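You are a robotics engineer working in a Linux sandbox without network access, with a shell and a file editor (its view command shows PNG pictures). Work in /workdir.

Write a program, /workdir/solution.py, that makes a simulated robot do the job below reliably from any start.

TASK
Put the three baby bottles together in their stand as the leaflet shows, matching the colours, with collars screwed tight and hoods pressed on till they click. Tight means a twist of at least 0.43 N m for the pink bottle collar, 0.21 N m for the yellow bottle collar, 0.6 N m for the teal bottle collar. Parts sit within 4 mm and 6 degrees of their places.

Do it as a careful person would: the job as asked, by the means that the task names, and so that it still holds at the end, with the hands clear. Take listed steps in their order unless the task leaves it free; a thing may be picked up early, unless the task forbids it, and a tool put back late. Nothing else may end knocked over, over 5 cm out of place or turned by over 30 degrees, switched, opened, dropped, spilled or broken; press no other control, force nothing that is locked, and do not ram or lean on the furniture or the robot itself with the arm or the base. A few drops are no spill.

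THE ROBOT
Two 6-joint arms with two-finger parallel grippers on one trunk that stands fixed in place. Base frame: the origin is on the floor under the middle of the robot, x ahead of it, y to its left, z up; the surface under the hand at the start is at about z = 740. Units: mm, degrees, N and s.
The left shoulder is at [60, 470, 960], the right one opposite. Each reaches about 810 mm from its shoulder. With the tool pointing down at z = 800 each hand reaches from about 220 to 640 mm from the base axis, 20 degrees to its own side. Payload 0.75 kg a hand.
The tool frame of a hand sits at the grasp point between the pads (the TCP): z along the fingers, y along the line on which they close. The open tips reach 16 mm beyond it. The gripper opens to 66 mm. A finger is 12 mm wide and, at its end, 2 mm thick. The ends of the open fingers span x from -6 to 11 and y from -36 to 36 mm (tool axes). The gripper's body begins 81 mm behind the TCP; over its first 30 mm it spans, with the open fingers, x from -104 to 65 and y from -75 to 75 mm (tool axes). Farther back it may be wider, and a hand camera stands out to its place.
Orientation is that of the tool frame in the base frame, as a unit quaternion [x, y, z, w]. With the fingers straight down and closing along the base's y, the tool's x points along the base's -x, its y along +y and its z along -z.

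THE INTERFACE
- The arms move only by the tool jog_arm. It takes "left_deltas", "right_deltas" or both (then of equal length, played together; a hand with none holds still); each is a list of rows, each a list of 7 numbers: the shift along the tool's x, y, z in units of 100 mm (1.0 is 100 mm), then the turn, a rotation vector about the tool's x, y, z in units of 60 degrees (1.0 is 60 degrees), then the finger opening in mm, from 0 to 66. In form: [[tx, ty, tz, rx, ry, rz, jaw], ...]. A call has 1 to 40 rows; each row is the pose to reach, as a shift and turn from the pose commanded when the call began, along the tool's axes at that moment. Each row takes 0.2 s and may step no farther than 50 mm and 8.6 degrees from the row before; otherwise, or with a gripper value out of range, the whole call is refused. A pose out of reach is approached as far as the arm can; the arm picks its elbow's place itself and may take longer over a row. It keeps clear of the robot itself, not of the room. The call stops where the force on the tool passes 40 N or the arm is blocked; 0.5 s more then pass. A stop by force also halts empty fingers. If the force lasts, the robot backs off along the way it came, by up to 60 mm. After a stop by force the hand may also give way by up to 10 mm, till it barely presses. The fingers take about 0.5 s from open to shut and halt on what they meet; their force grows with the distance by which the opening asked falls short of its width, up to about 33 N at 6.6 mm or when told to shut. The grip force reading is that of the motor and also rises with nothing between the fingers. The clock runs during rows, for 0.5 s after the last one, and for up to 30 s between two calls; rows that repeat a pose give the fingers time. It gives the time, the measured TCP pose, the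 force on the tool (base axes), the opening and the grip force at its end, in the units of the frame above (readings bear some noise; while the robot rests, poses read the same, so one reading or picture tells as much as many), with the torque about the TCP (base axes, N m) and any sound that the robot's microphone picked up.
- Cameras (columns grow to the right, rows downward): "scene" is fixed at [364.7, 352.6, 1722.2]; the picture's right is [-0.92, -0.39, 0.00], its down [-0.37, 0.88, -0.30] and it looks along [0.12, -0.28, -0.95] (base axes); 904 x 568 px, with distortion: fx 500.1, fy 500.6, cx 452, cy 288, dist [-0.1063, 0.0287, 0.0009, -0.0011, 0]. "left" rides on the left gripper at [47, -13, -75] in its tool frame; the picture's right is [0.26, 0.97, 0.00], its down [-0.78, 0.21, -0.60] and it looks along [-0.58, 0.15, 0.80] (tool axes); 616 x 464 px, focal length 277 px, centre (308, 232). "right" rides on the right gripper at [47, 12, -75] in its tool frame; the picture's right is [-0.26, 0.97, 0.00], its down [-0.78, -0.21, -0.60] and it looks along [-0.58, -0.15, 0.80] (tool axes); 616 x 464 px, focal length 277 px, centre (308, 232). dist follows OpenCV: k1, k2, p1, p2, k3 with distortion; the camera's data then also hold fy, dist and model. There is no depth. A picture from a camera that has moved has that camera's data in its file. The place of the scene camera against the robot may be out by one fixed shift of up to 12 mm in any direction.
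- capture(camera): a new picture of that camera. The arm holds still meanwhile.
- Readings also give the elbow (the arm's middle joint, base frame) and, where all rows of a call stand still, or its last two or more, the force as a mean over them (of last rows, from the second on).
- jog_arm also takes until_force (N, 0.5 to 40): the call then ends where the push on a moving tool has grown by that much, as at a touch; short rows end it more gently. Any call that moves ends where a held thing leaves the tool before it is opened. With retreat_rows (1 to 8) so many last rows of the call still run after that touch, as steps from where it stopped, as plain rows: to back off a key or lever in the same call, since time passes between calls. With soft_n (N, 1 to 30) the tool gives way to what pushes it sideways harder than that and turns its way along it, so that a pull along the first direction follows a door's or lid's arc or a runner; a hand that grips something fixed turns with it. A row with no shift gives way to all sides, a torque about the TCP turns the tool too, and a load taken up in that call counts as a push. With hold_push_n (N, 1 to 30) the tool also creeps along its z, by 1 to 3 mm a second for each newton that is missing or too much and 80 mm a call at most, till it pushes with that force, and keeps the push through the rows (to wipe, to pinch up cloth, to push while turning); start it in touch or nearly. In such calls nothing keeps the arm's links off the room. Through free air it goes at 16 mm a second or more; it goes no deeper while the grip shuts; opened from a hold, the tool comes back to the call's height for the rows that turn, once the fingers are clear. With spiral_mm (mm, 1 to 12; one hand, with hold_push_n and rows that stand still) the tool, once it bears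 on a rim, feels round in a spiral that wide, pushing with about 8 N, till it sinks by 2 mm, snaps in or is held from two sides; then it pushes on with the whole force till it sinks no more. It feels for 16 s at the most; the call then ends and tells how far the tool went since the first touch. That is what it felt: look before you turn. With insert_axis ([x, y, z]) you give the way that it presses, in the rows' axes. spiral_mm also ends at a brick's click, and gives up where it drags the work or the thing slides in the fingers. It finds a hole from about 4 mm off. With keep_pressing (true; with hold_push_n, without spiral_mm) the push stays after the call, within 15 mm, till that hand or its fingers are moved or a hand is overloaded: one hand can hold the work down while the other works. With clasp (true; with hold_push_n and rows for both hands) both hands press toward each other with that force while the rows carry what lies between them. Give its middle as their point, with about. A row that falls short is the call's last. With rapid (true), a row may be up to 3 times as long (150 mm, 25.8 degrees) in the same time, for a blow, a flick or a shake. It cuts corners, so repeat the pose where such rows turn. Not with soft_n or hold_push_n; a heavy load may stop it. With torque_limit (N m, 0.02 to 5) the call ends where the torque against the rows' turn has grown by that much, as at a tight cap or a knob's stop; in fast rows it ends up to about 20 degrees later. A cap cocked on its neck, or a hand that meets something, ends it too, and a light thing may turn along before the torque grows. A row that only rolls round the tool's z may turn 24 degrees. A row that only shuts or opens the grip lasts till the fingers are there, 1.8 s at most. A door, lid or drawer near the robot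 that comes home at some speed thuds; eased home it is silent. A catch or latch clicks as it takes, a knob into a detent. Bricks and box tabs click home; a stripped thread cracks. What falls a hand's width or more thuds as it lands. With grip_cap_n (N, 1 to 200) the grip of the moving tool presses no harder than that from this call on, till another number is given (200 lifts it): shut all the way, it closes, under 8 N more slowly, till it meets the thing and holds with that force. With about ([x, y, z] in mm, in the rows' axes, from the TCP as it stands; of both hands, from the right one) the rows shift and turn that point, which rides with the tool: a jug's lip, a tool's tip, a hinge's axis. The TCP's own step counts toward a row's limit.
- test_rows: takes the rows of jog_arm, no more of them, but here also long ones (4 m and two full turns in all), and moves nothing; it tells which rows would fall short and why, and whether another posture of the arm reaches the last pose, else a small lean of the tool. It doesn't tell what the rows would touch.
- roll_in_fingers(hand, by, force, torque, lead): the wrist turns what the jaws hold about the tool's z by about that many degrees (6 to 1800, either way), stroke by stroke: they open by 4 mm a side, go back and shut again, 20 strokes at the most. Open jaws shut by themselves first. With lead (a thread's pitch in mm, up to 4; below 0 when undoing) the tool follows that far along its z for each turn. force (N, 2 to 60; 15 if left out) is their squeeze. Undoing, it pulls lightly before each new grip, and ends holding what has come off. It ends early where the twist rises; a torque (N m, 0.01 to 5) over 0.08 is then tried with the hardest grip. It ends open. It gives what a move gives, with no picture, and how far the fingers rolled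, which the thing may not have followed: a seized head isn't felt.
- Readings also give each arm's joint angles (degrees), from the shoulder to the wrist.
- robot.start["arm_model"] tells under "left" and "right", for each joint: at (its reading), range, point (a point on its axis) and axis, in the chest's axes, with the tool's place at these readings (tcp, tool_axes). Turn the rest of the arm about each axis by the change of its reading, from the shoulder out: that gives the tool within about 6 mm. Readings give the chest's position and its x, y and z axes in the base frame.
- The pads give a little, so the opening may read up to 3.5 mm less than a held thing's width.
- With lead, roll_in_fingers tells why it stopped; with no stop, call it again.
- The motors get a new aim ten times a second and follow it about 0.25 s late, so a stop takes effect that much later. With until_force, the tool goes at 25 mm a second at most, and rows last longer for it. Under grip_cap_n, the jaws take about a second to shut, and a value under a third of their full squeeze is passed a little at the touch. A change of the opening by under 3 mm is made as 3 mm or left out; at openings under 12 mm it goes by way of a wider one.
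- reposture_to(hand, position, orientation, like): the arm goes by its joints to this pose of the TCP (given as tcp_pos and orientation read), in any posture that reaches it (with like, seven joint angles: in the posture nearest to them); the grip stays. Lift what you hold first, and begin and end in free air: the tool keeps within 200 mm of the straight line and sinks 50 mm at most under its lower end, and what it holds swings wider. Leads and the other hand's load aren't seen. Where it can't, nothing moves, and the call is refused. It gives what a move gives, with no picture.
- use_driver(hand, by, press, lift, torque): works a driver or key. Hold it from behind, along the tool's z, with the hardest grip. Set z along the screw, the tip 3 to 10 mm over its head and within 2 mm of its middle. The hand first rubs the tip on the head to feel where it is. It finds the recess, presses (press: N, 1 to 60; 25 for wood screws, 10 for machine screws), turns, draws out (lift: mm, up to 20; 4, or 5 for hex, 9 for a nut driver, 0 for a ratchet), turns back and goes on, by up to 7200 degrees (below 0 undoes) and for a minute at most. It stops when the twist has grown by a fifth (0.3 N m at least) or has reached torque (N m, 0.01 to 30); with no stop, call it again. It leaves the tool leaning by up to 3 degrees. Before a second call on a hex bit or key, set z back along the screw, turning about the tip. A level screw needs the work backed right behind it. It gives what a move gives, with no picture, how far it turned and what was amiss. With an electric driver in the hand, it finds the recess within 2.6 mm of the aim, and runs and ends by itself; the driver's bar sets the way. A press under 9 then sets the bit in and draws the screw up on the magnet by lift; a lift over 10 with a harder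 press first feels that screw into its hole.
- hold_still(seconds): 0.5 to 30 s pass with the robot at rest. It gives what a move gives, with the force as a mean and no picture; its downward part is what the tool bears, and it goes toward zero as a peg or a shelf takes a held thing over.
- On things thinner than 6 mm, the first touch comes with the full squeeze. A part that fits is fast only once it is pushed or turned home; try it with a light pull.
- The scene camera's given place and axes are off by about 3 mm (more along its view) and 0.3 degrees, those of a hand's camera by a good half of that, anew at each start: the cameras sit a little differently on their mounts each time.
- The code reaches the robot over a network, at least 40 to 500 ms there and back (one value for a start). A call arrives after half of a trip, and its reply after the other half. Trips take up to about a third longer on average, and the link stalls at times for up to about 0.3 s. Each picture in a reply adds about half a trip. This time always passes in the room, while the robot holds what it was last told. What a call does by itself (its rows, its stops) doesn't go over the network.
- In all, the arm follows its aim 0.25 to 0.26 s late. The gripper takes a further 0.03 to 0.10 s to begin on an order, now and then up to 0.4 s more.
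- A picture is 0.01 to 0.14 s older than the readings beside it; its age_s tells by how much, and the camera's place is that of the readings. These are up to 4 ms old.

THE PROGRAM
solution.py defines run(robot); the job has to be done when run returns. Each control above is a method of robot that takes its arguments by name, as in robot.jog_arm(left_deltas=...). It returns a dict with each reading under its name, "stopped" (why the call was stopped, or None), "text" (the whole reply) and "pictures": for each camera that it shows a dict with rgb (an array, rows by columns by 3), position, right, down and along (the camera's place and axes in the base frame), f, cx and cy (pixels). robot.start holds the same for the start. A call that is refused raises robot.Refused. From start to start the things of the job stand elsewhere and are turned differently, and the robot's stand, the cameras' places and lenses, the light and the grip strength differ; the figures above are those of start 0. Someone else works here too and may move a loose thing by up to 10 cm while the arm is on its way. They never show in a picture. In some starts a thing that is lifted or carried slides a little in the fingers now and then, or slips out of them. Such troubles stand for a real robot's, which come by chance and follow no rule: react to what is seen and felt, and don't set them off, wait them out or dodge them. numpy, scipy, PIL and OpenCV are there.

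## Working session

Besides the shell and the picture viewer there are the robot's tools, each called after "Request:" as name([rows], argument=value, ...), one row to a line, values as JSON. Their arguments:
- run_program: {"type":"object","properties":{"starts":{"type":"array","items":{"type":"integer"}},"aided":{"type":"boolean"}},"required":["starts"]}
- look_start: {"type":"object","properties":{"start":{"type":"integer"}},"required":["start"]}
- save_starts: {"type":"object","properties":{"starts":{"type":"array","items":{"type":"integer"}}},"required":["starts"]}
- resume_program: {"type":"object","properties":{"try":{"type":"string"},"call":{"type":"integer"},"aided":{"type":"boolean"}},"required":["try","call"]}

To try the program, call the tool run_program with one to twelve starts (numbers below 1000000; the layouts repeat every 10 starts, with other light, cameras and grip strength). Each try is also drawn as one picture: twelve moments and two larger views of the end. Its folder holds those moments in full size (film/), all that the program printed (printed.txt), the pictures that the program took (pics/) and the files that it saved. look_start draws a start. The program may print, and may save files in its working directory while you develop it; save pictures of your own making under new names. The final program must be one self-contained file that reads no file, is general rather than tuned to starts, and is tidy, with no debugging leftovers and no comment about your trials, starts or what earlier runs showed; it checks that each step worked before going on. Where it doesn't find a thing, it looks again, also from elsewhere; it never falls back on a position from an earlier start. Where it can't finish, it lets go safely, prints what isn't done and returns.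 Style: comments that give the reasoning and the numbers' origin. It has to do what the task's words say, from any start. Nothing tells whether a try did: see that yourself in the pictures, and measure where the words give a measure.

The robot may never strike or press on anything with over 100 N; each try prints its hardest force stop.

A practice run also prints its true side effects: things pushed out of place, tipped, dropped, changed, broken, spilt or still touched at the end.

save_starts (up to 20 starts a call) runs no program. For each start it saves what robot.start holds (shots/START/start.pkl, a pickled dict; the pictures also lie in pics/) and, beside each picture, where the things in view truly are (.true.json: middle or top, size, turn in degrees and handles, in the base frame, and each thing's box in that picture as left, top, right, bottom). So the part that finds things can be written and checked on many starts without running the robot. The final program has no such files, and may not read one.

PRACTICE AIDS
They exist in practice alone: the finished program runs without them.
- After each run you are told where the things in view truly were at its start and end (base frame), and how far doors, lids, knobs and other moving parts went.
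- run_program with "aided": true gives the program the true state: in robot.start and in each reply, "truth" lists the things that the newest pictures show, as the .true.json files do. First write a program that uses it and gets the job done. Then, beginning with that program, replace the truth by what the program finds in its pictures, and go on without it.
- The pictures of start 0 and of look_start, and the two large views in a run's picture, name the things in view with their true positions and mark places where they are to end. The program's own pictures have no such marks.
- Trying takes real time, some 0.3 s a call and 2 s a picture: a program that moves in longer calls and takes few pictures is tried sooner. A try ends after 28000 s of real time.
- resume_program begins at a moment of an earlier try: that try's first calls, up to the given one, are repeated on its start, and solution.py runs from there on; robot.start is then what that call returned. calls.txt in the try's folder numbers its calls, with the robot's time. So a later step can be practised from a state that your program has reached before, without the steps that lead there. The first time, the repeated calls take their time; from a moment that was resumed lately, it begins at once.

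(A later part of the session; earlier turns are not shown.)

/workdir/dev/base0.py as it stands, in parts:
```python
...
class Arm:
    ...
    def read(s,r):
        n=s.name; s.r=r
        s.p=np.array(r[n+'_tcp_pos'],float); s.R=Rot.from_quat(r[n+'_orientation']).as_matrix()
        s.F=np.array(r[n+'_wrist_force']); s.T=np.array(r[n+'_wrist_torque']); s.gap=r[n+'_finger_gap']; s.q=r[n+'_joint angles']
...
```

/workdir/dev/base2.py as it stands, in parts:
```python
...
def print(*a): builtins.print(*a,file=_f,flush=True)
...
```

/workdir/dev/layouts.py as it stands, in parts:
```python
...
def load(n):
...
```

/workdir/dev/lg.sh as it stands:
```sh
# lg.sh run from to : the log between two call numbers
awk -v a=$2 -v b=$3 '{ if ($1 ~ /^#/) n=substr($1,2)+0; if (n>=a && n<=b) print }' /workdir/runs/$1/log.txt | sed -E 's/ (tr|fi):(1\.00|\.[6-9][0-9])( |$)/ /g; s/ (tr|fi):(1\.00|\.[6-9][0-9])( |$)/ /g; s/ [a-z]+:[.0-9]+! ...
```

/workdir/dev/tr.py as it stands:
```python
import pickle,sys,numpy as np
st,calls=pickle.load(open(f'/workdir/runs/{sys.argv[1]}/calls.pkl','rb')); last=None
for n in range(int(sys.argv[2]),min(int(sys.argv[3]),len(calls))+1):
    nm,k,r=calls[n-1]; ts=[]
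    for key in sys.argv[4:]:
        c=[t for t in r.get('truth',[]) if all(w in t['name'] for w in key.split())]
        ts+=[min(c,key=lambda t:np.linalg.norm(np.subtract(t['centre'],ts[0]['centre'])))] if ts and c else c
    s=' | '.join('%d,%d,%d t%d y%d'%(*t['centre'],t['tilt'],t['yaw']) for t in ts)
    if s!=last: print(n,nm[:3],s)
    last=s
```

View /workdir/tmp/a.png

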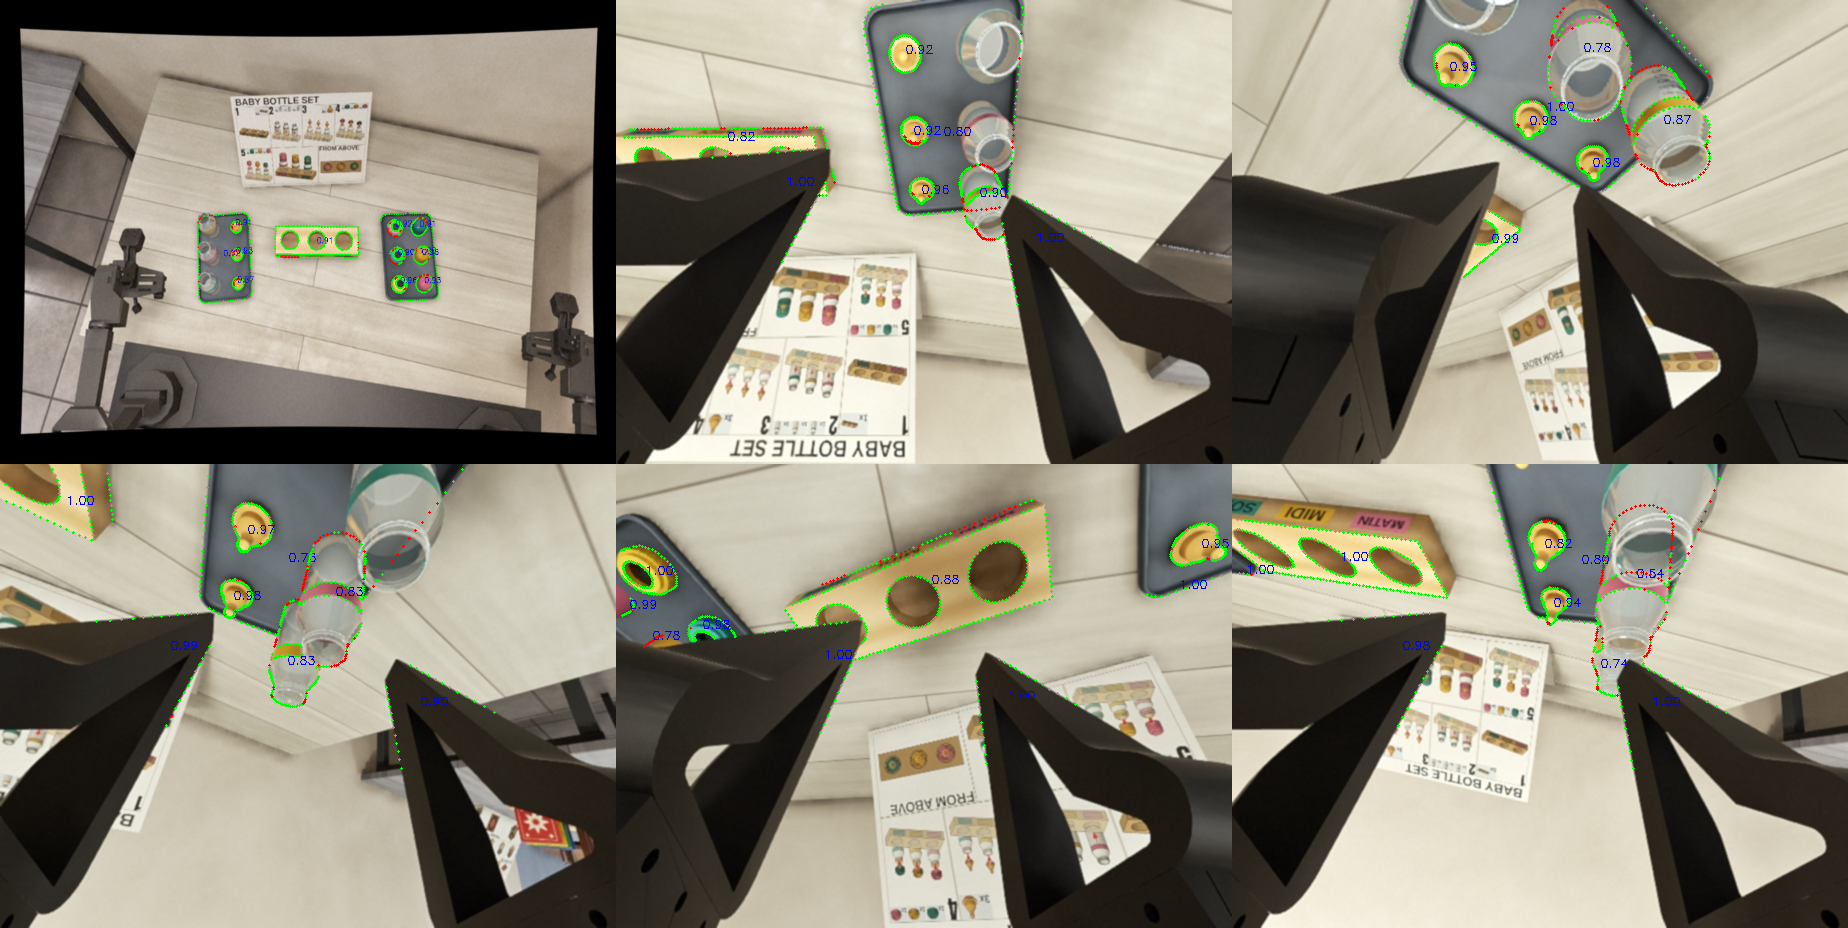

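Request:
run_program(starts=[0,1,2,3], aided=true)

```text
start 0: the program ran to its end; ended at 1034 s after 579 calls; force stops 0; side effects: none; picture: runs/027_start0/film.png
truly, at the start (base frame, mm): wooden bottle stand middle [478.0, 73.0, 758.0], turned -101.0 degrees; pink baby bottle middle [553.0, 382.0, 804.0], turned -97.0 degrees; bottle teat middle [458.0, 309.0, 766.0], turned -97.0 degrees; yellow baby bottle middle [637.0, 372.0, 804.0], turned -72.0 degrees; bottle teat middle [543.0, 299.0, 766.0], turned -97.0 degrees; teal baby bottle middle [468.0, 392.0, 804.0], turned -47.0 degrees; bottle teat middle [627.0, 289.0, 766.0], turned -97.0 degrees; pink bottle collar middle [605.0, -228.0, 755.0], turned -110.0 degrees; pink bottle hood middle [418.0, -244.0, 766.0], turned -110.0 degrees; yellow bottle collar middle [445.0, -169.0, 755.0], turned -110.0 degrees; yellow bottle hood middle [497.0, -274.0, 766.0], turned -110.0 degrees; teal bottle collar middle [525.0, -199.0, 755.0], turned -110.0 degrees; teal bottle hood middle [577.0, -303.0, 766.0], turned -110.0 degrees; drying tray middle [548.0, 342.0, 747.0], turned -97.0 degrees; drying tray middle [511.0, -236.0, 747.0], turned -110.0 degrees
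truly, at the end (base frame, mm): wooden bottle stand middle [345.0, 86.0, 758.0], turned -4.0 degrees; pink baby bottle middle [256.0, 92.0, 805.0], turned -144.0 degrees; yellow baby bottle middle [346.0, 86.0, 805.0], turned -155.0 degrees; teal baby bottle middle [432.0, 79.0, 805.0], turned -82.0 degrees; pink bottle collar middle [256.0, 92.0, 863.0], turned -146.0 degrees; pink bottle hood middle [256.0, 92.0, 888.0], turned -126.0 degrees; yellow bottle collar middle [346.0, 86.0, 863.0], turned -160.0 degrees; yellow bottle hood middle [346.0, 86.0, 888.0], turned -124.0 degrees; teal bottle collar middle [432.0, 79.0, 863.0], turned -159.0 degrees; teal bottle hood middle [432.0, 79.0, 888.0], turned -89.0 degrees; drying tray middle [548.0, 342.0, 747.0], turned -97.0 degrees; drying tray middle [511.0, -236.0, 747.0], turned -110.0 degrees
Done. Twists read: pink 0.84 N m, yellow 0.47 N m, teal 0.82 N m

start 1: the program ran to its end; ended at 1151 s after 669 calls; force stops 0; side effects: none; picture: runs/027_start1/film.png
truly, at the start (base frame, mm): wooden bottle stand middle [504.0, 103.0, 758.0], turned -75.0 degrees; pink baby bottle middle [676.0, 413.0, 804.0], turned -104.0 degrees; bottle teat middle [574.0, 351.0, 766.0], turned -104.0 degrees; yellow baby bottle middle [759.0, 393.0, 804.0], turned -79.0 degrees; bottle teat middle [657.0, 331.0, 766.0], turned -104.0 degrees; teal baby bottle middle [594.0, 433.0, 804.0], turned -54.0 degrees; bottle teat middle [739.0, 311.0, 766.0], turned -104.0 degrees; pink bottle collar middle [518.0, -113.0, 755.0], turned -101.0 degrees; pink bottle hood middle [337.0, -160.0, 766.0], turned -101.0 degrees; yellow bottle collar middle [351.0, -82.0, 755.0], turned -101.0 degrees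; yellow bottle hood middle [420.0, -176.0, 766.0], turned -101.0 degrees; teal bottle collar middle [435.0, -97.0, 755.0], turned -101.0 degrees; teal bottle hood middle [504.0, -192.0, 766.0], turned -101.0 degrees; drying tray middle [667.0, 374.0, 747.0], turned -104.0 degrees; drying tray middle [427.0, -137.0, 747.0], turned -101.0 degrees
truly, at the end (base frame, mm): wooden bottle stand middle [348.0, 92.0, 758.0], turned -11.0 degrees; pink baby bottle middle [262.0, 109.0, 805.0], turned 150.0 degrees; yellow baby bottle middle [348.0, 93.0, 805.0], turned -176.0 degrees; teal baby bottle middle [433.0, 76.0, 805.0], turned -101.0 degrees; pink bottle collar middle [262.0, 109.0, 863.0], turned -119.0 degrees; pink bottle hood middle [262.0, 109.0, 888.0], turned -127.0 degrees; yellow bottle collar middle [348.0, 93.0, 863.0], turned -153.0 degrees; yellow bottle hood middle [348.0, 93.0, 888.0], turned -129.0 degrees; teal bottle collar middle [433.0, 76.0, 863.0], turned -140.0 degrees; teal bottle hood middle [433.0, 76.0, 888.0], turned -33.0 degrees
Setback: the pink bottle does not go in
Setback: the pink hood is not seated
Setback: the pink hood is not seated
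Done. Twists read: pink 0.70 N m, yellow 0.46 N m, teal 0.84 N m

start 2: the program ran to its end; ended at 1492 s after 915 calls; force stops 0; side effects: none; picture: runs/027_start2/film.png
truly, at the start (base frame, mm): wooden bottle stand middle [465.0, 84.0, 758.0], turned -80.0 degrees; pink baby bottle middle [632.0, 397.0, 804.0], turned -106.0 degrees; bottle teat middle [526.0, 341.0, 766.0], turned -106.0 degrees; yellow baby bottle middle [713.0, 373.0, 804.0], turned -81.0 degrees; bottle teat middle [608.0, 316.0, 766.0], turned -106.0 degrees; teal baby bottle middle [550.0, 421.0, 804.0], turned -56.0 degrees; bottle teat middle [689.0, 292.0, 766.0], turned -106.0 degrees; pink bottle collar middle [653.0, -163.0, 755.0], turned -93.0 degrees; pink bottle hood middle [479.0, -234.0, 766.0], turned -93.0 degrees; yellow bottle collar middle [483.0, -154.0, 755.0], turned -93.0 degrees; yellow bottle hood middle [564.0, -239.0, 766.0], turned -93.0 degrees; teal bottle collar middle [568.0, -159.0, 755.0], turned -93.0 degrees; teal bottle hood middle [649.0, -243.0, 766.0], turned -93.0 degrees; drying tray middle [566.0, -199.0, 747.0], turned -93.0 degrees
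truly, at the end (base frame, mm): wooden bottle stand middle [347.0, 83.0, 758.0], turned -12.0 degrees; pink baby bottle middle [261.0, 101.0, 805.0], turned -180.0 degrees; yellow baby bottle middle [346.0, 83.0, 805.0], turned -164.0 degrees; teal baby bottle middle [433.0, 64.0, 805.0], turned -103.0 degrees; pink bottle collar middle [261.0, 101.0, 863.0], turned -79.0 degrees; pink bottle hood middle [261.0, 101.0, 888.0], turned -98.0 degrees; yellow bottle collar middle [346.0, 83.0, 863.0], turned -52.0 degrees; yellow bottle hood middle [346.0, 83.0, 888.0], turned -62.0 degrees; teal bottle collar middle [433.0, 64.0, 863.0], turned -132.0 degrees; teal bottle hood middle [433.0, 64.0, 888.0], turned -6.0 degrees; drying tray middle [620.0, 359.0, 747.0], turned -106.0 degrees
Setback: the pink bottle does not go in
Setback: the teal hood is not seated
Setback: the pink hood is not seated
Done. Twists read: pink 0.77 N m, yellow 0.59 N m, teal 0.82 N m

start 3: the program ran to its end; ended at 1251 s after 738 calls; force stops 0; side effects: none; picture: runs/027_start3/film.png
truly, at the start (base frame, mm): wooden bottle stand middle [544.0, 85.0, 758.0], turned -82.0 degrees; pink baby bottle middle [450.0, 420.0, 804.0], turned -77.0 degrees; bottle teat middle [386.0, 319.0, 766.0], turned -77.0 degrees; yellow baby bottle middle [533.0, 439.0, 804.0], turned -52.0 degrees; bottle teat middle [469.0, 338.0, 766.0], turned -77.0 degrees; teal baby bottle middle [367.0, 401.0, 804.0], turned -27.0 degrees; bottle teat middle [552.0, 357.0, 766.0], turned -77.0 degrees; pink bottle collar middle [625.0, -167.0, 755.0], turned -80.0 degrees; pink bottle hood middle [471.0, -275.0, 766.0], turned -80.0 degrees; yellow bottle collar middle [457.0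, -196.0, 755.0], turned -80.0 degrees; yellow bottle hood middle [554.0, -260.0, 766.0], turned -80.0 degrees; teal bottle collar middle [541.0, -181.0, 755.0], turned -80.0 degrees; teal bottle hood middle [638.0, -246.0, 766.0], turned -80.0 degrees; drying tray middle [459.0, 381.0, 747.0], turned -77.0 degrees; drying tray middle [548.0, -221.0, 747.0], turned -80.0 degrees
truly, at the end (base frame, mm): wooden bottle stand middle [352.0, 98.0, 758.0], turned -11.0 degrees; pink baby bottle middle [266.0, 115.0, 805.0], turned -175.0 degrees; yellow baby bottle middle [352.0, 99.0, 805.0], turned -108.0 degrees; teal baby bottle middle [438.0, 81.0, 805.0], turned -17.0 degrees; pink bottle collar middle [266.0, 115.0, 863.0], turned -59.0 degrees; pink bottle hood middle [266.0, 115.0, 888.0], turned 13.0 degrees; yellow bottle collar middle [352.0, 99.0, 863.0], turned -43.0 degrees; yellow bottle hood middle [352.0, 99.0, 888.0], turned -2.0 degrees; teal bottle collar middle [438.0, 81.0, 863.0], turned -124.0 degrees; teal bottle hood middle [438.0, 81.0, 888.0], turned -50.0 degrees; drying tray middle [459.0, 381.0, 747.0], turned -77.0 degrees
Setback: the pink bottle does not go in
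Setback: the pink hood is not seated
Done. Twists read: pink 0.66 N m, yellow 0.65 N m, teal 1.04 N m
```

View /workdir/runs/027_start0/film.png

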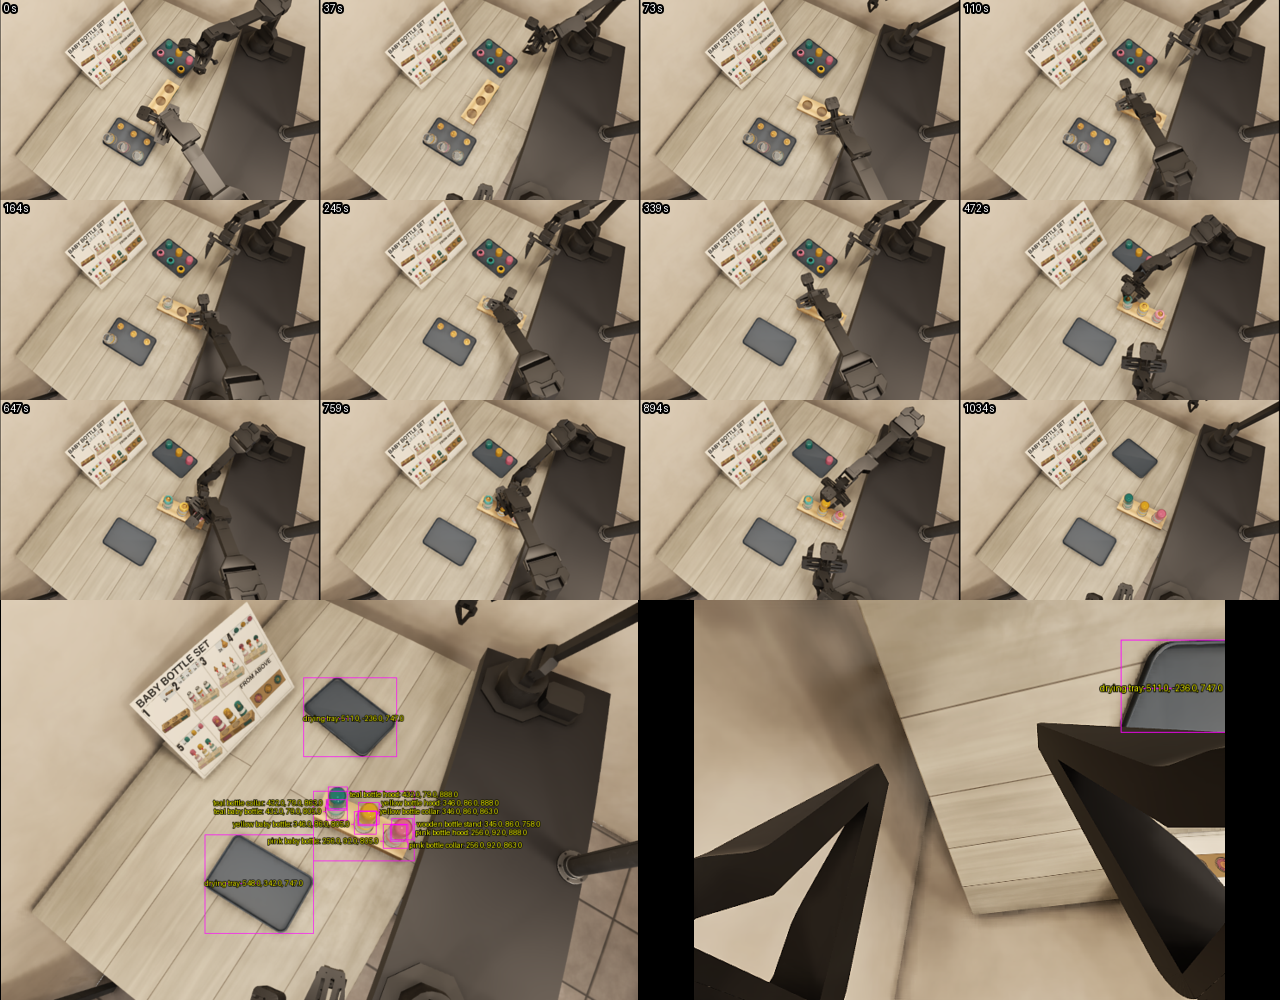

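```bash
cd /workdir; ls -la runs/027_start0 | head -20; for s in 0 1 2 3; do echo "--- $s"; grep -E '^(==|!!)' runs/027_start$s/log.txt | sed -E 's/^== //' | tr '\n' ';' | sed -E 's/(take|put) (left|right) /\1 /g' | cut -c1-2200; echo; done
```

```text
total 80120
drwxr-xr-x  5 agent agent     4096 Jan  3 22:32 .
drwxr-xr-x 53 agent agent     4096 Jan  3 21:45 ..
-rw-r--r--  1 agent agent 80344451 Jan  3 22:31 calls.pkl
-rw-r--r--  1 agent agent    11459 Jan  1  1970 calls.txt
drwxr-xr-x  2 agent agent     4096 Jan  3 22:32 film
-rw-r--r--  1 agent agent  1475845 Jan  1  1970 film.png
-rw-r--r--  1 agent agent    61363 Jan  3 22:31 log.txt
drwxr-xr-x  2 agent agent     4096 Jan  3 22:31 ov
drwxr-xr-x  2 agent agent    16384 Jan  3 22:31 pics
-rw-r--r--  1 agent agent       65 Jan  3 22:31 printed.txt
-rw-r--r--  1 agent agent   101438 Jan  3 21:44 solution.py
--- 0
survey #0;bring_stand #17;take teal bottle teal bottle #29;put teal bottle #36;take pink bottle pink bottle #54;put pink bottle #61;take yellow bottle yellow bottle #88;put yellow bottle #95;take teat teat #139;put teat #146;take teat teat #159;put teat #166;take teat teat #182;put teat #189;take pink collar pink collar #212;put pink collar #219;take yellow collar yellow collar #237;put yellow collar #244;take teal collar teal collar #266;put teal collar #273;tighten pink pink hood #350;tighten yellow yellow hood #390;tighten teal teal hood #427;take yellow hood yellow hood #474;put yellow hood #483;take pink hood pink hood #499;put pink hood #506;take teal hood teal hood #519;put teal hood #526;press pink pink hood #542;press yellow yellow hood #553;press teal teal hood #563;check #574;free_hands [] #577;

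--- 1
survey #0;bring_stand #17;take teal bottle teal bottle #29;put teal bottle #36;take pink bottle pink bottle #52;put pink bottle #59;!! FAILED put the pink bottle does not go in;free_hands [] #153;set_down left pink bottle #154;find pink bottle pink bottle #159;take pink bottle pink bottle #166;put pink bottle #173;take yellow bottle yellow bottle #189;put yellow bottle #198;take teat teat #223;put teat #230;take teat teat #243;put teat #250;take teat teat #273;put teat #280;take pink collar pink collar #294;put pink collar #301;take yellow collar yellow collar #333;put yellow collar #341;take teal collar teal collar #354;put teal collar #361;tighten pink pink hood #379;tighten yellow yellow hood #422;tighten teal teal hood #459;take yellow hood yellow hood #495;put yellow hood #504;take pink hood pink hood #518;put pink hood #525;!! FAILED put the pink hood is not seated;free_hands [<<run_path>.Thing object at 0x7f1201197c50>] #547;find pink hood pink hood #547;take pink hood pink hood #554;put pink hood #561;!! FAILED put the pink hood is not seated;free_hands [<<run_path>.Thing object at 0x7f1201197c50>] #582;find pink hood pink hood #582;take pink hood pink hood #589;put pink hood #596;take teal hood teal hood #610;put teal hood #618;press pink pink hood #632;press yellow yellow hood #643;press teal teal hood #652;check #664;free_hands [] #667;

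--- 2
survey #0;bring_stand #17;take teal bottle teal bottle #29;put teal bottle #36;take pink bottle pink bottle #99;put pink bottle #106;!! FAILED put the pink bottle does not go in;free_hands [] #228;set_down left pink bottle #229;find pink bottle pink bottle #234;take pink bottle pink bottle #241;put pink bottle #249;take yellow bottle yellow bottle #278;put yellow bottle #285;take teat teat #336;put teat #343;take teat teat #366;put teat #373;take teat teat #389;put teat #396;take pink collar pink collar #431;put pink collar #438;take yellow collar yellow collar #468;put yellow collar #475;take teal collar teal collar #511;put teal collar #518;tighten pink pink hood #611;tighten yellow yellow hood #651;tighten teal teal hood #690;take teal hood teal hood #741;put teal hood #750;!! FAILED put the teal hood is not seated;free_hands [<<run_path>.Thing object at 0x7fd6b0c2b7a0>] #763;find teal hood teal hood #763;take teal hood teal hood #770;put teal hood #777;take yellow hood yellow hood #799;put yellow hood #806;take pink hood pink hood #827;put pink hood #834;!! FAILED put the pink hood is not seated;free_hands [<<run_path>.Thing object at 0x7fd6bc18fc50>] #850;find pink hood pink hood #850;take pink hood pink hood #857;put pink hood #864;press pink pink hood #878;press yellow yellow hood #889;press teal teal hood #898;check #910;free_hands [] #913;

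--- 3
survey #0;bring_stand #17;take yellow bottle yellow bottle #30;put yellow bottle #37;take pink bottle pink bottle #60;put pink bottle #67;!! FAILED put the pink bottle does not go in;free_hands [] #172;set_down left pink bottle #173;find pink bottle pink bottle #178;take pink bottle pink bottle #185;put pink bottle #192;take teal bottle teal bottle #236;put teal bottle #244;take teat teat #306;put teat #313;take teat teat #335;put teat #342;take teat teat #355;put teat #362;take pink collar pink collar #380;put pink collar #387;take yellow collar yellow collar #403;put yellow collar #412;take teal collar teal collar #447;put teal collar #454;tighten pink pink hood #470;tighten yellow yellow hood #509;tighten teal teal hood #545;take teal hood teal hood #601;put teal hood #610;take yellow hood yellow hood #623;put yellow hood #630;take pink hood pink hood #643;put pink hood #651;!! FAILED put the pink hood is not seated;free_hands [<<run_path>.Thing object at 0x7f87d3993c50>] #670;find pink hood pink hood #670;take pink hood pink hood #677;put pink hood #685;press pink pink hood #701;press yellow yellow hood #711;press teal teal hood #721;check #733;free_hands [] #736;
```

```bash
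cd /workdir && sh dev/lg.sh 027_start1 52 100 200; python3 dev/tr.py 027_start1 52 153 "pink baby" stand | head -40
```

```text
#52 look right 0.2s st:.85(-1.2,-2.6,-0.1) tb:.90(-0.4,-3.1,-1.8) te:.98 te:.96 yb:.91 pb:.95 te:.99
== take left pink bottle pink bottle #52
#53 L t=114 n=17 (651.5,407.4,903.8) q6=-6 F(-12,2,-1) T(-0.04,-0.18,-0.02) gap 65.8 
#54 look left 0.2s pb:.88(-0.4,-3.3,0.0) te:.99 yb:.84 te:.97
#55 L t=117 n=9 (672.1,408.5,845.7) q6=-6 F(-5,0,1) T(0.01,0.18,0.01) gap 65.8 
#56 look left 0.2s pb:.81(-0.5,-3.3,0.1) te:.91 yb:.77 te:.98 
#57 L t=119 n=4 (678.8,408.7,826.5) q6=-6 F(-11,2,0) T(0.00,0.10,0.00) gap 65.8 
#58 L t=120 n=3 (680.9,409.7,827.2) q6=-5 F(-1,0,2) T(-0.02,0.18,0.00) gap 51.7 cap30 
#59 L t=122 n=6 (681.6,408.7,860.9) q6=-5 F(1,0,-5) T(0.02,-0.18,-0.04) gap 51.7 
== put left pink bottle #59
#60 L t=129 n=31 (261.3,101.0,881.3) q6=2 F(0,-1,3) T(0.19,0.06,-0.01) gap 51.7 
#61 look left 0.2s pb:.69(-1.8,-1.7,-0.0) st:.76(-1.2,-2.6,-0.2) ph:.98
#62 look right 0.2s st:.92(-1.2,-2.6,-0.2) pb:.87(-1.7,-1.7,0.0) tb:.91 te:.99 te:.99 te:.96 yb:.92 
#63 L t=131 n=6 (260.9,102.3,861.5) q6=3 F(0,-1,2) T(0.18,0.14,0.04) gap 51.7 
#64 L t=132 n=4 (262.2,101.9,860.1) q6=3 F(0,-2,4) T(0.19,0.06,-0.02) gap 51.7 
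#65 L t=134 n=5 (261.9,102.5,861.6) q6=3 F(0,-0,2) T(0.17,0.06,0.00) gap 51.7 
#66 L t=136 n=4 (262.3,102.0,862.4) q6=3 F(-0,-1,4) T(0.18,0.12,-0.01) gap 51.7 
#67 L t=137 n=4 (262.7,100.8,860.7) q6=3 F(1,-1,3) T(0.16,0.07,0.00) gap 51.7 
#68 look left 0.2s st:.76(-1.2,-2.6,-0.2) pb:.70(-1.4,-2.1,-0.0) ph:.95
#69 look right 0.2s st:.95(-1.2,-2.6,-0.2) pb:.87(-1.4,-2.1,-0.0) tb:.92 te:1.00 te:.98 te:.96 yb:.92 
#70 L t=139 n=4 (262.3,101.2,860.9) q6=4 F(-0,-1,2) T(0.16,0.10,-0.01) gap 51.7 
#71 L t=140 n=4 (263.8,101.8,859.8) q6=4 F(0,-2,3) T(0.14,0.07,0.02) gap 51.7 
#72 L t=142 n=5 (262.2,103.1,861.7) q6=3 F(1,0,3) T(0.13,0.09,-0.04) gap 51.7 
#73 L t=143 n=4 (260.4,103.4,859.6) q6=3 F(-3,4,2) T(0.11,0.00,0.00) gap 51.7 
#74 L t=145 n=5 (261.6,101.2,860.7) q6=3 F(0,0,2) T(0.17,0.10,0.03) gap 51.7 
#75 L t=146 n=4 (262.7,101.6,860.3) q6=3 F(0,-0,2) T(0.14,0.02,-0.04) gap 51.7 
#76 L t=148 n=5 (261.5,100.0,861.5) q6=2 F(1,-1,4) T(0.15,0.09,0.05) gap 51.7 
#77 L t=149 n=4 (261.3,100.7,860.2) q6=2 F(-0,-0,3) T(0.20,0.04,0.03) gap 51.7 
#78 L t=151 n=5 (262.9,101.6,861.1) q6=4 F(-0,-1,3) T(0.18,0.07,-0.01) gap 51.7 
#79 look left 0.2s pb:.71(-1.8,-2.3,-0.7) st:1.00(-1.2,-2.6,-0.2) ph:.95
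#80 look right 0.2s st:.95(-1.2,-2.6,-0.2) pb:.86(-1.8,-2.3,-0.6) tb:.92 te:.99 te:.99 te:.97 yb:.92 
#81 L t=153 n=4 (261.9,103.7,859.6) q6=4 F(1,-0,2) T(0.18,0.11,0.01) gap 51.7 
#82 L t=154 n=5 (262.0,101.6,860.2) q6=3 F(0,-1,3) T(0.17,0.07,-0.02) gap 51.7 
#83 look left 0.2s pb:.70(-1.9,-2.5,-0.5) st:.75(-1.2,-2.6,-0.2) ph:.95
#84 look right 0.2s st:.94(-1.2,-2.6,-0.2) pb:.88(-1.8,-2.5,-0.5) tb:.91 te:.99 te:.99 te:.96 yb:.94 
#85 L t=160 n=26 (261.5,101.1,853.5) q6=3 F(-0,2,4) T(-0.12,-0.11,-0.06) gap 51.7 {'hold_push_n': 3} 
#86 look left 0.2s st:.74(-1.2,-2.6,-0.2) pb:.76(-1.3,-2.7,-0.3) ph:.95
#87 look right 0.2s st:.92(-1.2,-2.6,-0.2) pb:.88(-1.4,-2.7,-0.2) tb:.91 te:1.00 te:.99 te:.96 yb:.94 
#88 L t=163 n=6 (261.5,102.5,860.5) q6=3 F(0,-2,3) T(0.18,0.05,0.00) gap 51.7 
#89 L t=164 n=5 (263.0,103.0,861.6) q6=3 F(0,-1,4) T(0.21,0.04,0.00) gap 51.7 
#90 L t=166 n=4 (262.5,102.2,860.9) q6=3 F(0,-1,3) T(0.15,0.07,-0.03) gap 51.7 
#91 L t=167 n=4 (262.6,103.3,859.0) q6=3 F(1,-0,2) T(0.15,0.05,-0.08) gap 51.7 
#92 L t=169 n=5 (261.7,101.9,858.4) q6=2 F(0,1,4) T(0.12,0.10,0.03) gap 51.7 
#93 L t=170 n=5 (261.9,101.0,861.7) q6=4 F(-0,-2,3) T(0.19,0.06,0.00) gap 51.7 
#94 L t=172 n=4 (262.0,100.9,862.3) q6=4 F(1,-0,3) T(0.16,0.09,-0.01) gap 51.7 
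#95 L t=173 n=4 (262.5,100.7,861.7) q6=5 F(-1,-0,3) T(0.19,0.08,-0.01) gap 51.7 
#96 look left 0.2s pb:.71(-1.4,-2.1,0.0) st:.75(-1.2,-2.6,-0.2) ph:.92
#97 look right 0.2s st:.91(-1.2,-2.6,-0.2) pb:.87(-1.4,-2.1,0.0) tb:.91 te:.99 te:.99 te:.96 yb:.92 
#98 L t=180 n=26 (262.8,101.3,853.6) q6=5 F(-2,3,5) T(0.12,0.12,0.00) gap 51.7 {'hold_push_n': 3} 
#99 look left 0.1s pb:.75(-1.0,-2.7,-1.0) st:1.00(-1.2,-2.6,-0.2) ph:.95
#100 look right 0.2s st:.93(-1.2,-2.6,-0.2) pb:.87(-1.1,-2.7,-0.9) tb:.90 te:1.00 te:.99 te:.96 yb:.90 
52 cap 676,413,804 t0 y-104 | 348,91,758 t0 y-11
58 jog 678,413,805 t0 y-104 | 348,91,758 t0 y-11
59 jog 679,412,839 t0 y-104 | 348,91,758 t0 y-11
60 jog 261,106,859 t0 y-165 | 348,91,758 t0 y-11
63 jog 260,107,839 t1 y-165 | 348,91,758 t0 y-11
64 jog 262,107,838 t1 y-165 | 348,91,758 t0 y-11
65 jog 262,108,839 t1 y-165 | 348,91,758 t0 y-11
66 jog 262,107,840 t1 y-165 | 348,91,758 t0 y-11
67 jog 262,106,838 t1 y-165 | 348,91,758 t0 y-11
70 jog 262,107,839 t1 y-165 | 348,91,758 t0 y-11
71 jog 263,107,838 t1 y-165 | 348,91,758 t0 y-11
72 jog 262,109,840 t1 y-165 | 348,91,758 t0 y-11
73 jog 260,109,837 t1 y-165 | 348,91,758 t0 y-11
74 jog 261,107,838 t1 y-165 | 348,91,758 t0 y-11
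75 jog 263,107,838 t1 y-165 | 348,91,758 t0 y-11
76 jog 261,105,839 t1 y-165 | 348,91,758 t0 y-11
77 jog 261,106,838 t1 y-165 | 348,91,758 t0 y-11
78 jog 263,107,839 t1 y-165 | 348,91,758 t0 y-11
81 jog 262,109,837 t1 y-165 | 348,91,758 t0 y-11
82 jog 262,107,838 t1 y-165 | 348,91,758 t0 y-11
85 jog 261,107,831 t1 y-165 | 348,91,758 t0 y-11
88 jog 261,108,838 t1 y-165 | 348,91,758 t0 y-11
89 jog 262,109,839 t1 y-165 | 348,91,758 t0 y-11
90 jog 262,108,839 t1 y-165 | 348,91,758 t0 y-11
91 jog 262,109,837 t1 y-165 | 348,91,758 t0 y-11
92 jog 261,108,836 t1 y-165 | 348,91,758 t0 y-11
93 jog 261,107,840 t1 y-166 | 348,91,758 t0 y-11
94 jog 261,106,840 t1 y-166 | 348,91,758 t0 y-11
95 jog 262,106,839 t1 y-166 | 348,91,758 t0 y-11
98 jog 262,107,832 t1 y-166 | 348,91,758 t0 y-11
101 jog 262,107,840 t1 y-166 | 348,91,758 t0 y-11
104 jog 262,108,831 t1 y-166 | 348,91,758 t0 y-11
107 jog 261,106,836 t1 y-166 | 348,91,758 t0 y-11
108 jog 263,109,835 t0 y-165 | 348,91,758 t0 y-11
109 jog 259,107,837 t1 y-166 | 348,91,758 t0 y-11
110 jog 259,108,836 t1 y-166 | 348,91,758 t0 y-11
111 jog 262,108,838 t1 y-166 | 348,91,758 t0 y-11
112 jog 260,106,837 t1 y-166 | 348,91,758 t0 y-11
113 jog 260,106,838 t1 y-166 | 348,91,758 t0 y-11
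114 jog 262,107,839 t1 y-167 | 348,91,758 t0 y-11
```

```bash
cd /workdir && cat > dev/sinks.py <<'E'
import sys,glob,re
for f in [g for a in sys.argv[1:] for g in sorted(glob.glob(f'/workdir/runs/{a}*/log.txt'))]:
    out=[];last=None
    for l in open(f):
        if l.startswith('== put'): out.append('\n  '+' '.join(l.split()[3:]))
        elif l.startswith('== set_down'): out.append('[down]')
        m=re.match(r'#(\d+) [LR] t=\d+ n=\d+ \(([^)]*)\) q6=\S+ F\(([^)]*)\)',l)
        if m:
            p=[float(x) for x in m[2].split(',')]
            if 'hold_push' in l: out.append('%.1f,%.1f,%.0f/F%s'%(p[0]-last[0],p[1]-last[1],p[2]-last[2],m[3].split(',')[2]))
            last=p
    print(f.split('/')[-2],' '.join(out))
E
python3 dev/sinks.py 027 | cut -c1-230; grep -n -A45 "def put" tmp/src_021/*.py | cut -d- -f3- | cut -c1-160 | tail -70
```

```text
027_start0 
  teal bottle #36 -0.4,-0.3,-34/F6 
  pink bottle #61 0.5,-0.3,-7/F6 -0.3,0.2,-24/F2 
  yellow bottle #95 1.0,-0.5,-7/F6 0.9,0.0,-5/F7 1.0,-1.1,-30/F8 
  teat #146 0.7,-1.5,-13/F7 
  teat #166 0.7,-1.3,-12/F8 
  teat #189 1.8,-2.0,-13/F9 
  pink collar #219 1.3,1.5,-12/F6 
  yellow collar #244 1.1,1.6,-12/F5 
  teal collar #273 1.0,1.0,-7/F5 1.6,2.4,-2/F5 1.4,1.3,-5/F5 
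  yellow hood #483 0.8,1.3,-12/F5 
  pink hood #506 1.2,0.8,-14/F6 
  teal hood #526 1.1,1.2,-9/F6
027_start1 
  teal bottle #36 0.5,-0.3,-34/F9 
  pink bottle #59 -0.5,-0.5,-7/F4 0.3,0.6,-8/F5 -0.1,0.2,-9/F9 -0.3,0.8,-8/F6 0.3,-0.1,-21/F4 -0.6,0.3,-9/F1 -0.5,-0.9,-7/F0 0.0,0.0,-7/F6 [down] 1.6,-0.6,-7/F6 
  pink bottle #173 -0.1,-0.6,-34/F6 
  yellow bottle #198 0.6,-0.4,-6/F4 1.2,0.4,-36/F8 
  teat #230 1.5,-1.3,-11/F7 
  teat #250 1.4,-0.8,-14/F6 
  teat #280 0.7,-1.3,-9/F5 
  pink collar #301 0.5,1.1,-10/F6 0.9,1.7,-11/F6 
  yellow collar #341 0.8,1.3,-15/F6 
  teal collar #361 0.5,1.1,-14/F6 
  yellow hood #504 0.9,1.2,-12/F5 
  pink hood #525 1.2,2.4,-5/F5 
  pink hood #561 1.3,2.5,-7/F5 
  pink hood #596 0.9,1.3,-8/F5 
  teal hood #618 0.1,0.3,-10/F2
027_start2 
  teal bottle #36 0.9,-0.4,-5/F6 0.9,-0.2,-2/F6 1.3,-1.0,-26/F6 
  pink bottle #106 0.5,-0.2,-7/F4 0.7,-1.7,-4/F5 0.1,-0.5,-6/F6 0.0,0.0,-7/F4 -1.0,0.6,-20/F3 0.8,-0.6,-6/F5 0.2,-0.2,-5/F6 0.4,-0.4,-4/F6 [down] 2.0,-1.2,-7/F5 
  pink bottle #249 0.2,-0.1,-6/F6 1.4,0.4,-32/F6 
  yellow bottle #285 0.3,-0.6,-7/F5 0.1,-1.0,-6/F7 1.7,0.5,-34/F8 
  teat #343 0.8,-1.1,-12/F5 
  teat #373 0.5,-1.6,-13/F5 
  teat #396 1.0,-0.5,-12/F6 
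  pink collar #438 0.3,2.0,-9/F4 1.0,0.3,-13/F7 
  yellow collar #475 0.6,2.3,-6/F6 0.7,1.1,-11/F5 
  teal collar #518 0.9,0.6,-4/F5 1.0,1.5,-6/F5 1.7,2.4,-6/F4 0.7,2.0,-14/F7 
  teal hood #750 0.9,1.5,-8/F5 
  teal hood #777 0.8,1.4,-4/F6 
  yellow hood #806 1.2,1.8,-12/F7 
  pink hood #834 -0.3,1.8,-7/F6 
  pink hood #864 0.0,1.9,-10/F4
027_start3 
  yellow bottle #37 1.0,-0.5,-33/F12 
  pink bottle #67 0.5,-0.9,-7/F5 1.1,-0.3,-7/F12 0.7,0.8,-7/F10 -1.1,0.5,-7/F4 -0.1,0.0,-7/F3 0.1,-0.8,-7/F5 0.1,0.0,-8/F8 -1.4,1.2,-10/F1 [down] 1.1,-0.4,-8/F5 
  pink bottle #192 -0.1,0.6,-8/F8 0.2,0.4,-7/F14 0.4,0.1,-32/F6 
  teal bottle #244 0.9,-1.6,-6/F5 1.1,-1.0,-4/F5 1.0,0.2,-31/F5 
  teat #313 0.7,-1.5,-12/F8 
  teat #342 0.3,0.2,-13/F6 
  teat #362 1.6,-1.5,-12/F6 
  pink collar #387 -0.3,1.7,-13/F5 
  yellow collar #412 1.0,2.1,-7/F7 1.2,2.8,-8/F5 
  teal collar #454 0.6,1.8,-11/F6 
  teal hood #610 0.7,0.8,-7/F5 
  yellow hood #630 1.1,1.6,-12/F5 
  pink hood #651 0.5,1.2,-8/F6 
  pink hood #685 0.3,1.3,-8/F5
        return self

    def nudge(self, correction):
        self.at, self.axes = self.at + correction[:3], turn(correction[3:]) @ self.axes

    def frame(self):
        return self.parent.pose() if self.parent else (np.zeros(3), np.eye(3))

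    def pose(self):
        at, axes = self.frame()
        return at + axes @ self.at, axes @ self.axes

    def point(self, height=0.):
        at, axes = self.pose()
        return at + height * axes[:, 2]

    def motion(self, point):
        """How the errors shift a point that rides on this body (three rows), and turn the body (three rows)."""
        jac = self.parent.motion(point) if self.parent else np.zeros((6, len(self.belief.cov)))
        at, axes = self.frame()
        lever = skew(at + axes @ self.at - point)
        jac[:, self.columns] += np.block([[axes, lever @ axes], [np.zeros((3, 3)), axes]])
        return jac

tmp/src_021/h_job.py:222:    def put(self, arm, base, at):
        """Puts the held part on `base`, with its own base at `at` in that one's frame."""
        thing = arm.held
        how, cameras = HANDLING[thing.kind], (arm.camera, self.other(arm).camera)
        seat = lambda: (base.point() + base.pose()[1] @ at, base.pose()[1][:, 2])
        tilt = np.arccos(-thing.axes[2, 2])
        axes = pointing(arm.bearing(seat()[0]) + np.arange(-90, 91, 15) * DEG, tilt)
        i, _ = self.placing(arm, how, seat()[0], axes, thing.at, [])
        if i is None:
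            raise Failed(f'the seat of the {thing.name} cannot be reached')
        axes = axes[i]
        self.travel(arm, arm.inverse(*self.line_up(arm, seat, how.stages[0], axes)))
        thing.loosen((1, .2, 1), (.3, 2, .3), np.zeros(3))
        self.look(*cameras)
        if not thing.seen:
            raise Failed(f'the {thing.name} is not in the fingers')
        offset = lambda: thing.point() - seat()[0]
        for _ in range(8):
            self.shift(arm, *self.line_up(arm, seat, how.stages[1], axes), 6., within=3.)
            self.look(*cameras)
            if norm(offset()[:2]) > 3:
                continue
            stalls = 0
            while stalls < 2 and offset()[2] > 1:
                height = offset()[2]
                self.go(arm, arm.line(arm.q, *self.line_up(arm, seat, max(height - 6, -1), axes), 3.), free=False)
                stalls = stalls + 1 if height - offset()[2] < 2 else 0
            thing.loosen((.7, .1, .7), (.2, 2, .2), np.zeros(3))
            self.look(*cameras)
            if offset()[2] < how.stages[2] and thing.pose()[1][2, 2] > np.cos(6 * DEG):
                break
        else:
            raise Failed(f'the {thing.name} does not go in')
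        self.release(arm, how.jaw)
        thing.put(base, at, np.eye(3), (1, 1, 2), (2, 2, 0))
        self.shift(arm, arm.pose()[0] - self.back_off(thing) * arm.pose()[1][:, 2])
        self.look(*cameras)
        if not thing.seen or norm(thing.at - at) > 4 or thing.axes[2, 2] < np.cos(6 * DEG):
            raise Failed(f'the {thing.name} is not seated')

    def release(self, arm, jaw):
        arm.grip(jaw)
        arm.held.shape.squash[1], arm.held = 1, None

    def fit_parts(self, arm, seats):
        """Puts parts on their seats, the handiest first. `seats` is {part: (base, position in its frame)}."""
```

```bash
cd /workdir && grep -l spiral runs/*/solution.py | head; python3 dev/tr.py 027_start1 114 153 "pink baby" stand | tail -22; sh dev/lg.sh 027_start1 525 554 170 | grep -v ' R t=.* n=[3-6] '; python3 dev/tr.py 027_start1 538 560 "pink hood" "pink collar" "pink baby"
```

```text
114 jog 262,107,839 t1 y-167 | 348,91,758 t0 y-11
117 jog 262,107,831 t1 y-167 | 348,91,758 t0 y-11
120 jog 263,107,839 t1 y-166 | 348,91,758 t0 y-11
123 jog 263,107,818 t0 y-166 | 348,91,758 t0 y-11
126 jog 262,107,839 t2 y-166 | 348,91,758 t0 y-11
129 jog 261,107,830 t1 y-166 | 348,91,758 t0 y-11
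132 jog 263,108,840 t1 y-167 | 348,91,758 t0 y-11
133 jog 260,107,840 t1 y-166 | 348,91,758 t0 y-11
134 jog 262,108,839 t1 y-166 | 348,91,758 t0 y-11
135 jog 262,106,838 t1 y-166 | 348,91,758 t0 y-11
138 jog 262,106,831 t1 y-166 | 348,91,758 t0 y-11
141 jog 264,106,840 t1 y-166 | 348,91,758 t0 y-11
142 jog 262,106,839 t1 y-166 | 348,91,758 t0 y-11
143 jog 261,109,835 t1 y-166 | 348,91,758 t0 y-11
144 jog 262,107,839 t1 y-166 | 348,91,758 t0 y-11
145 jog 262,107,837 t1 y-166 | 348,91,758 t0 y-11
146 jog 262,108,836 t0 y-166 | 348,91,758 t0 y-11
147 jog 261,107,839 t1 y-166 | 348,91,758 t0 y-11
148 jog 263,107,838 t1 y-166 | 348,91,758 t0 y-11
151 jog 263,107,831 t1 y-165 | 348,91,758 t0 y-11
== put right pink hood #525
#526 R t=930 n=21 (260.6,109.9,939.7) q6=4 F(1,2,3) T(-0.13,0.12,0.03) gap 44.7 
#527 look right 0.3s ph:.61(-0.6,-3.4,1.4) yh:.84 yb:.79 pc:.91 yc:.95 tb:1.00 te:.98 tc:.98 te:.90(-1.0,-2.6,-0.3)
#528 look left 0.4s st:1.00(-1.0,-2.6,-0.3) pc:.96 ph:.93(-0.6,-3.4,1.4)<1.9/0> yb:.90 yh:.96 tb:.93 tc:.93 yc:1.00 te:.91 pb:.92 th:.99 te:.99
#529 R t=934 n=8 (262.1,107.2,909.2) q6=2 F(1,2,3) T(-0.15,0.04,0.01) gap 45.5 
#539 look right 0.3s ph:.66(-0.3,-2.8,1.3) yb:.80 pc:.91 yc:.92 yh:.46!122/1 st:.75(-1.0,-2.7,-0.3) tb:.99 tc:1.00 te:.98
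#540 look left 0.3s st:1.00(-1.0,-2.7,-0.3) yb:.89 yh:.97 tb:.93 ph:.92(-0.3,-2.8,1.4) pc:.99 tc:.94 yc:1.00 pb:.90 th:.98 te:.99
#541 R t=951 n=12 (262.2,109.8,900.8) q6=2 F(-0,1,5) T(-0.20,0.10,-0.03) gap 45.5 {'hold_push_n': 3} 
#542 look right 0.3s ph:.65(-0.3,-3.5,0.6)<0.7/3> yb:.78 pc:.89 yc:.91 yh:.46!108/2 st:.63(-1.0,-2.7,-0.3) tb:1.00 tc:.86 te:1.00
#543 look left 0.3s st:1.00(-0.9,-2.7,-0.3) yb:.91 yh:.96 tb:.92 ph:.87(-0.3,-3.5,0.8)<0.5/3> tc:.94 pc:.99 yc:1.00 pb:.91 th:.98 te:.99
#545 R t=955 n=7 (252.8,74.5,949.0) q6=2 F(3,10,-1) T(0.14,0.00,0.01) gap 63.4 
#546 look right 0.3s st:.88(-0.9,-2.7,-0.2) ph:.85(-0.7,-2.9,1.3)<3.5/10> yb:.79 tb:.90 tc:.98 pc:.93 yc:.99 yh:.77 te:.97 
#547 look left 0.3s st:1.00(-0.9,-2.7,-0.2) ph:.89(-0.7,-2.9,1.4)<3.6/10> yb:.91 yh:.96 tb:.93 tc:.93 pc:.98 yc:1.00 pb:.90 th:.98 te:.99
!! FAILED put the pink hood is not seated
== free_hands [<<run_path>.Thing object at 0x7f1201197c50>] #547
== find pink hood pink hood #547
#548 R t=962 n=30 (297.8,-501.0,1018.5) q6=4 F(7,-1,1) T(-0.07,-0.17,0.00) gap 63.4 
#549 L t=965 n=9 (276.0,203.2,1080.4) q6=51 F(-4,5,-4) T(-0.13,-0.11,0.02) gap 66.0 
#550 look left 0.3s st:.98(-0.9,-2.7,-0.2) pc:.58!179/1 tc:.96 yh:.90 pb:.92 tb:.90 yb:.90 yc:.94 te:.94 th:.99
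#551 L t=970 n=16 (186.5,144.7,1020.4) q6=-64 F(1,-1,4) T(0.23,0.05,0.06) gap 66.0 
#552 look left 0.4s st:.48!296/0(-0.9,-2.7,-0.2) pc:.66 pb:.90 yh:.89 te:.98 tc:.70
#553 look left 0.4s st:.54!263/0(-0.9,-2.7,-0.2) ph:.98(0.9,-2.9,-0.5)<10.2/10> pb:.92 yh:.88 pc:.94 te:.98 tc:.71 yc:.96
#554 L t=975 n=19 (311.5,295.4,1037.3) q6=87 F(6,-2,2) T(0.05,0.16,-0.14) gap 66.0 
== take right pink hood pink hood #554
538 jog 261,109,898 t1 y-134 | 261,109,863 t0 y-119 | 261,109,805 t0 y150
541 jog 262,112,894 t3 y-134 | 262,109,863 t0 y-119 | 262,109,805 t0 y150
544 jog 262,114,891 t10 y-134 | 262,109,863 t0 y-119 | 262,109,805 t0 y150
560 jog 263,114,892 t10 y-134 | 262,110,863 t0 y-119 | 262,110,805 t0 y150
```

```bash
cd /workdir && sed -n '83,87p' runs/027_start1/calls.txt; python3 - <<'E'
import pickle
st,c=pickle.load(open('/workdir/runs/027_start1/calls.pkl','rb'))
print({k:(v if k!='left_deltas' else v[0]) for k,v in c[84][1].items()})
E
cat > dev/x2.py <<'E'
def run(robot):
    import builtins
    start = dict(robot.start)
    way = np.array(WAY)
    def show(r, tag):
        t = [t for t in r['truth'] if 'pink baby' in t['name'] or 'stand' in t['name']]
        print(tag, 't=%.0f' % r['clock'], r['left_tcp_pos'], r['left_wrist_force'], [(x['centre'], x['tilt']) for x in t], r['stopped'], '|', ' '.join(l for l in r['text'].splitlines() if not l.startswith(('left_', 'right_', 'chest', 'clock')))[:260])
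    for k, off in enumerate([(0, 0), (1.5, 0), (-3, 0), (1.5, 1.5), (0, -3), (0, 1.5)]):
        if k:
            r = robot.jog_arm(left_deltas=[list(-way * up * f / 100 + np.r_[off, 0] / 100 * (f >= 1)) + [0, 0, 0, 0] for f in (.25, .5, .75, .99, 1.2, 1.1, 1, 1)]); show(r, 'up')
        z0 = (r if k else robot.start)['left_tcp_pos'][2]
        if not k: top = z0
        r = robot.jog_arm(left_deltas=[[0] * 7] * 3, hold_push_n=6, spiral_mm=5, insert_axis=list(way)); show(r, 'spiral')
        up = top - r['left_tcp_pos'][2] + 4
E
python3 - <<'E'
import pickle
st,c=pickle.load(open('/workdir/runs/027_start1/calls.pkl','rb'))
open('/workdir/solution.py','w').write('import numpy as np\nWAY=%r\n'%c[84][1]['insert_axis']+open('/workdir/dev/x2.py').read())
E
```

```text
83 154.3 s capture
84 154.6 s capture
85 160.5 s jog_arm
86 160.6 s capture
87 160.9 s capture
{'left_deltas': [0.0, 0.0, 0.0, 0.0, 0.0, 0.0, 0.0], 'hold_push_n': 3, 'insert_axis': [0.3454680885932229, -0.09814528549499829, 0.9332841489583166]}
```

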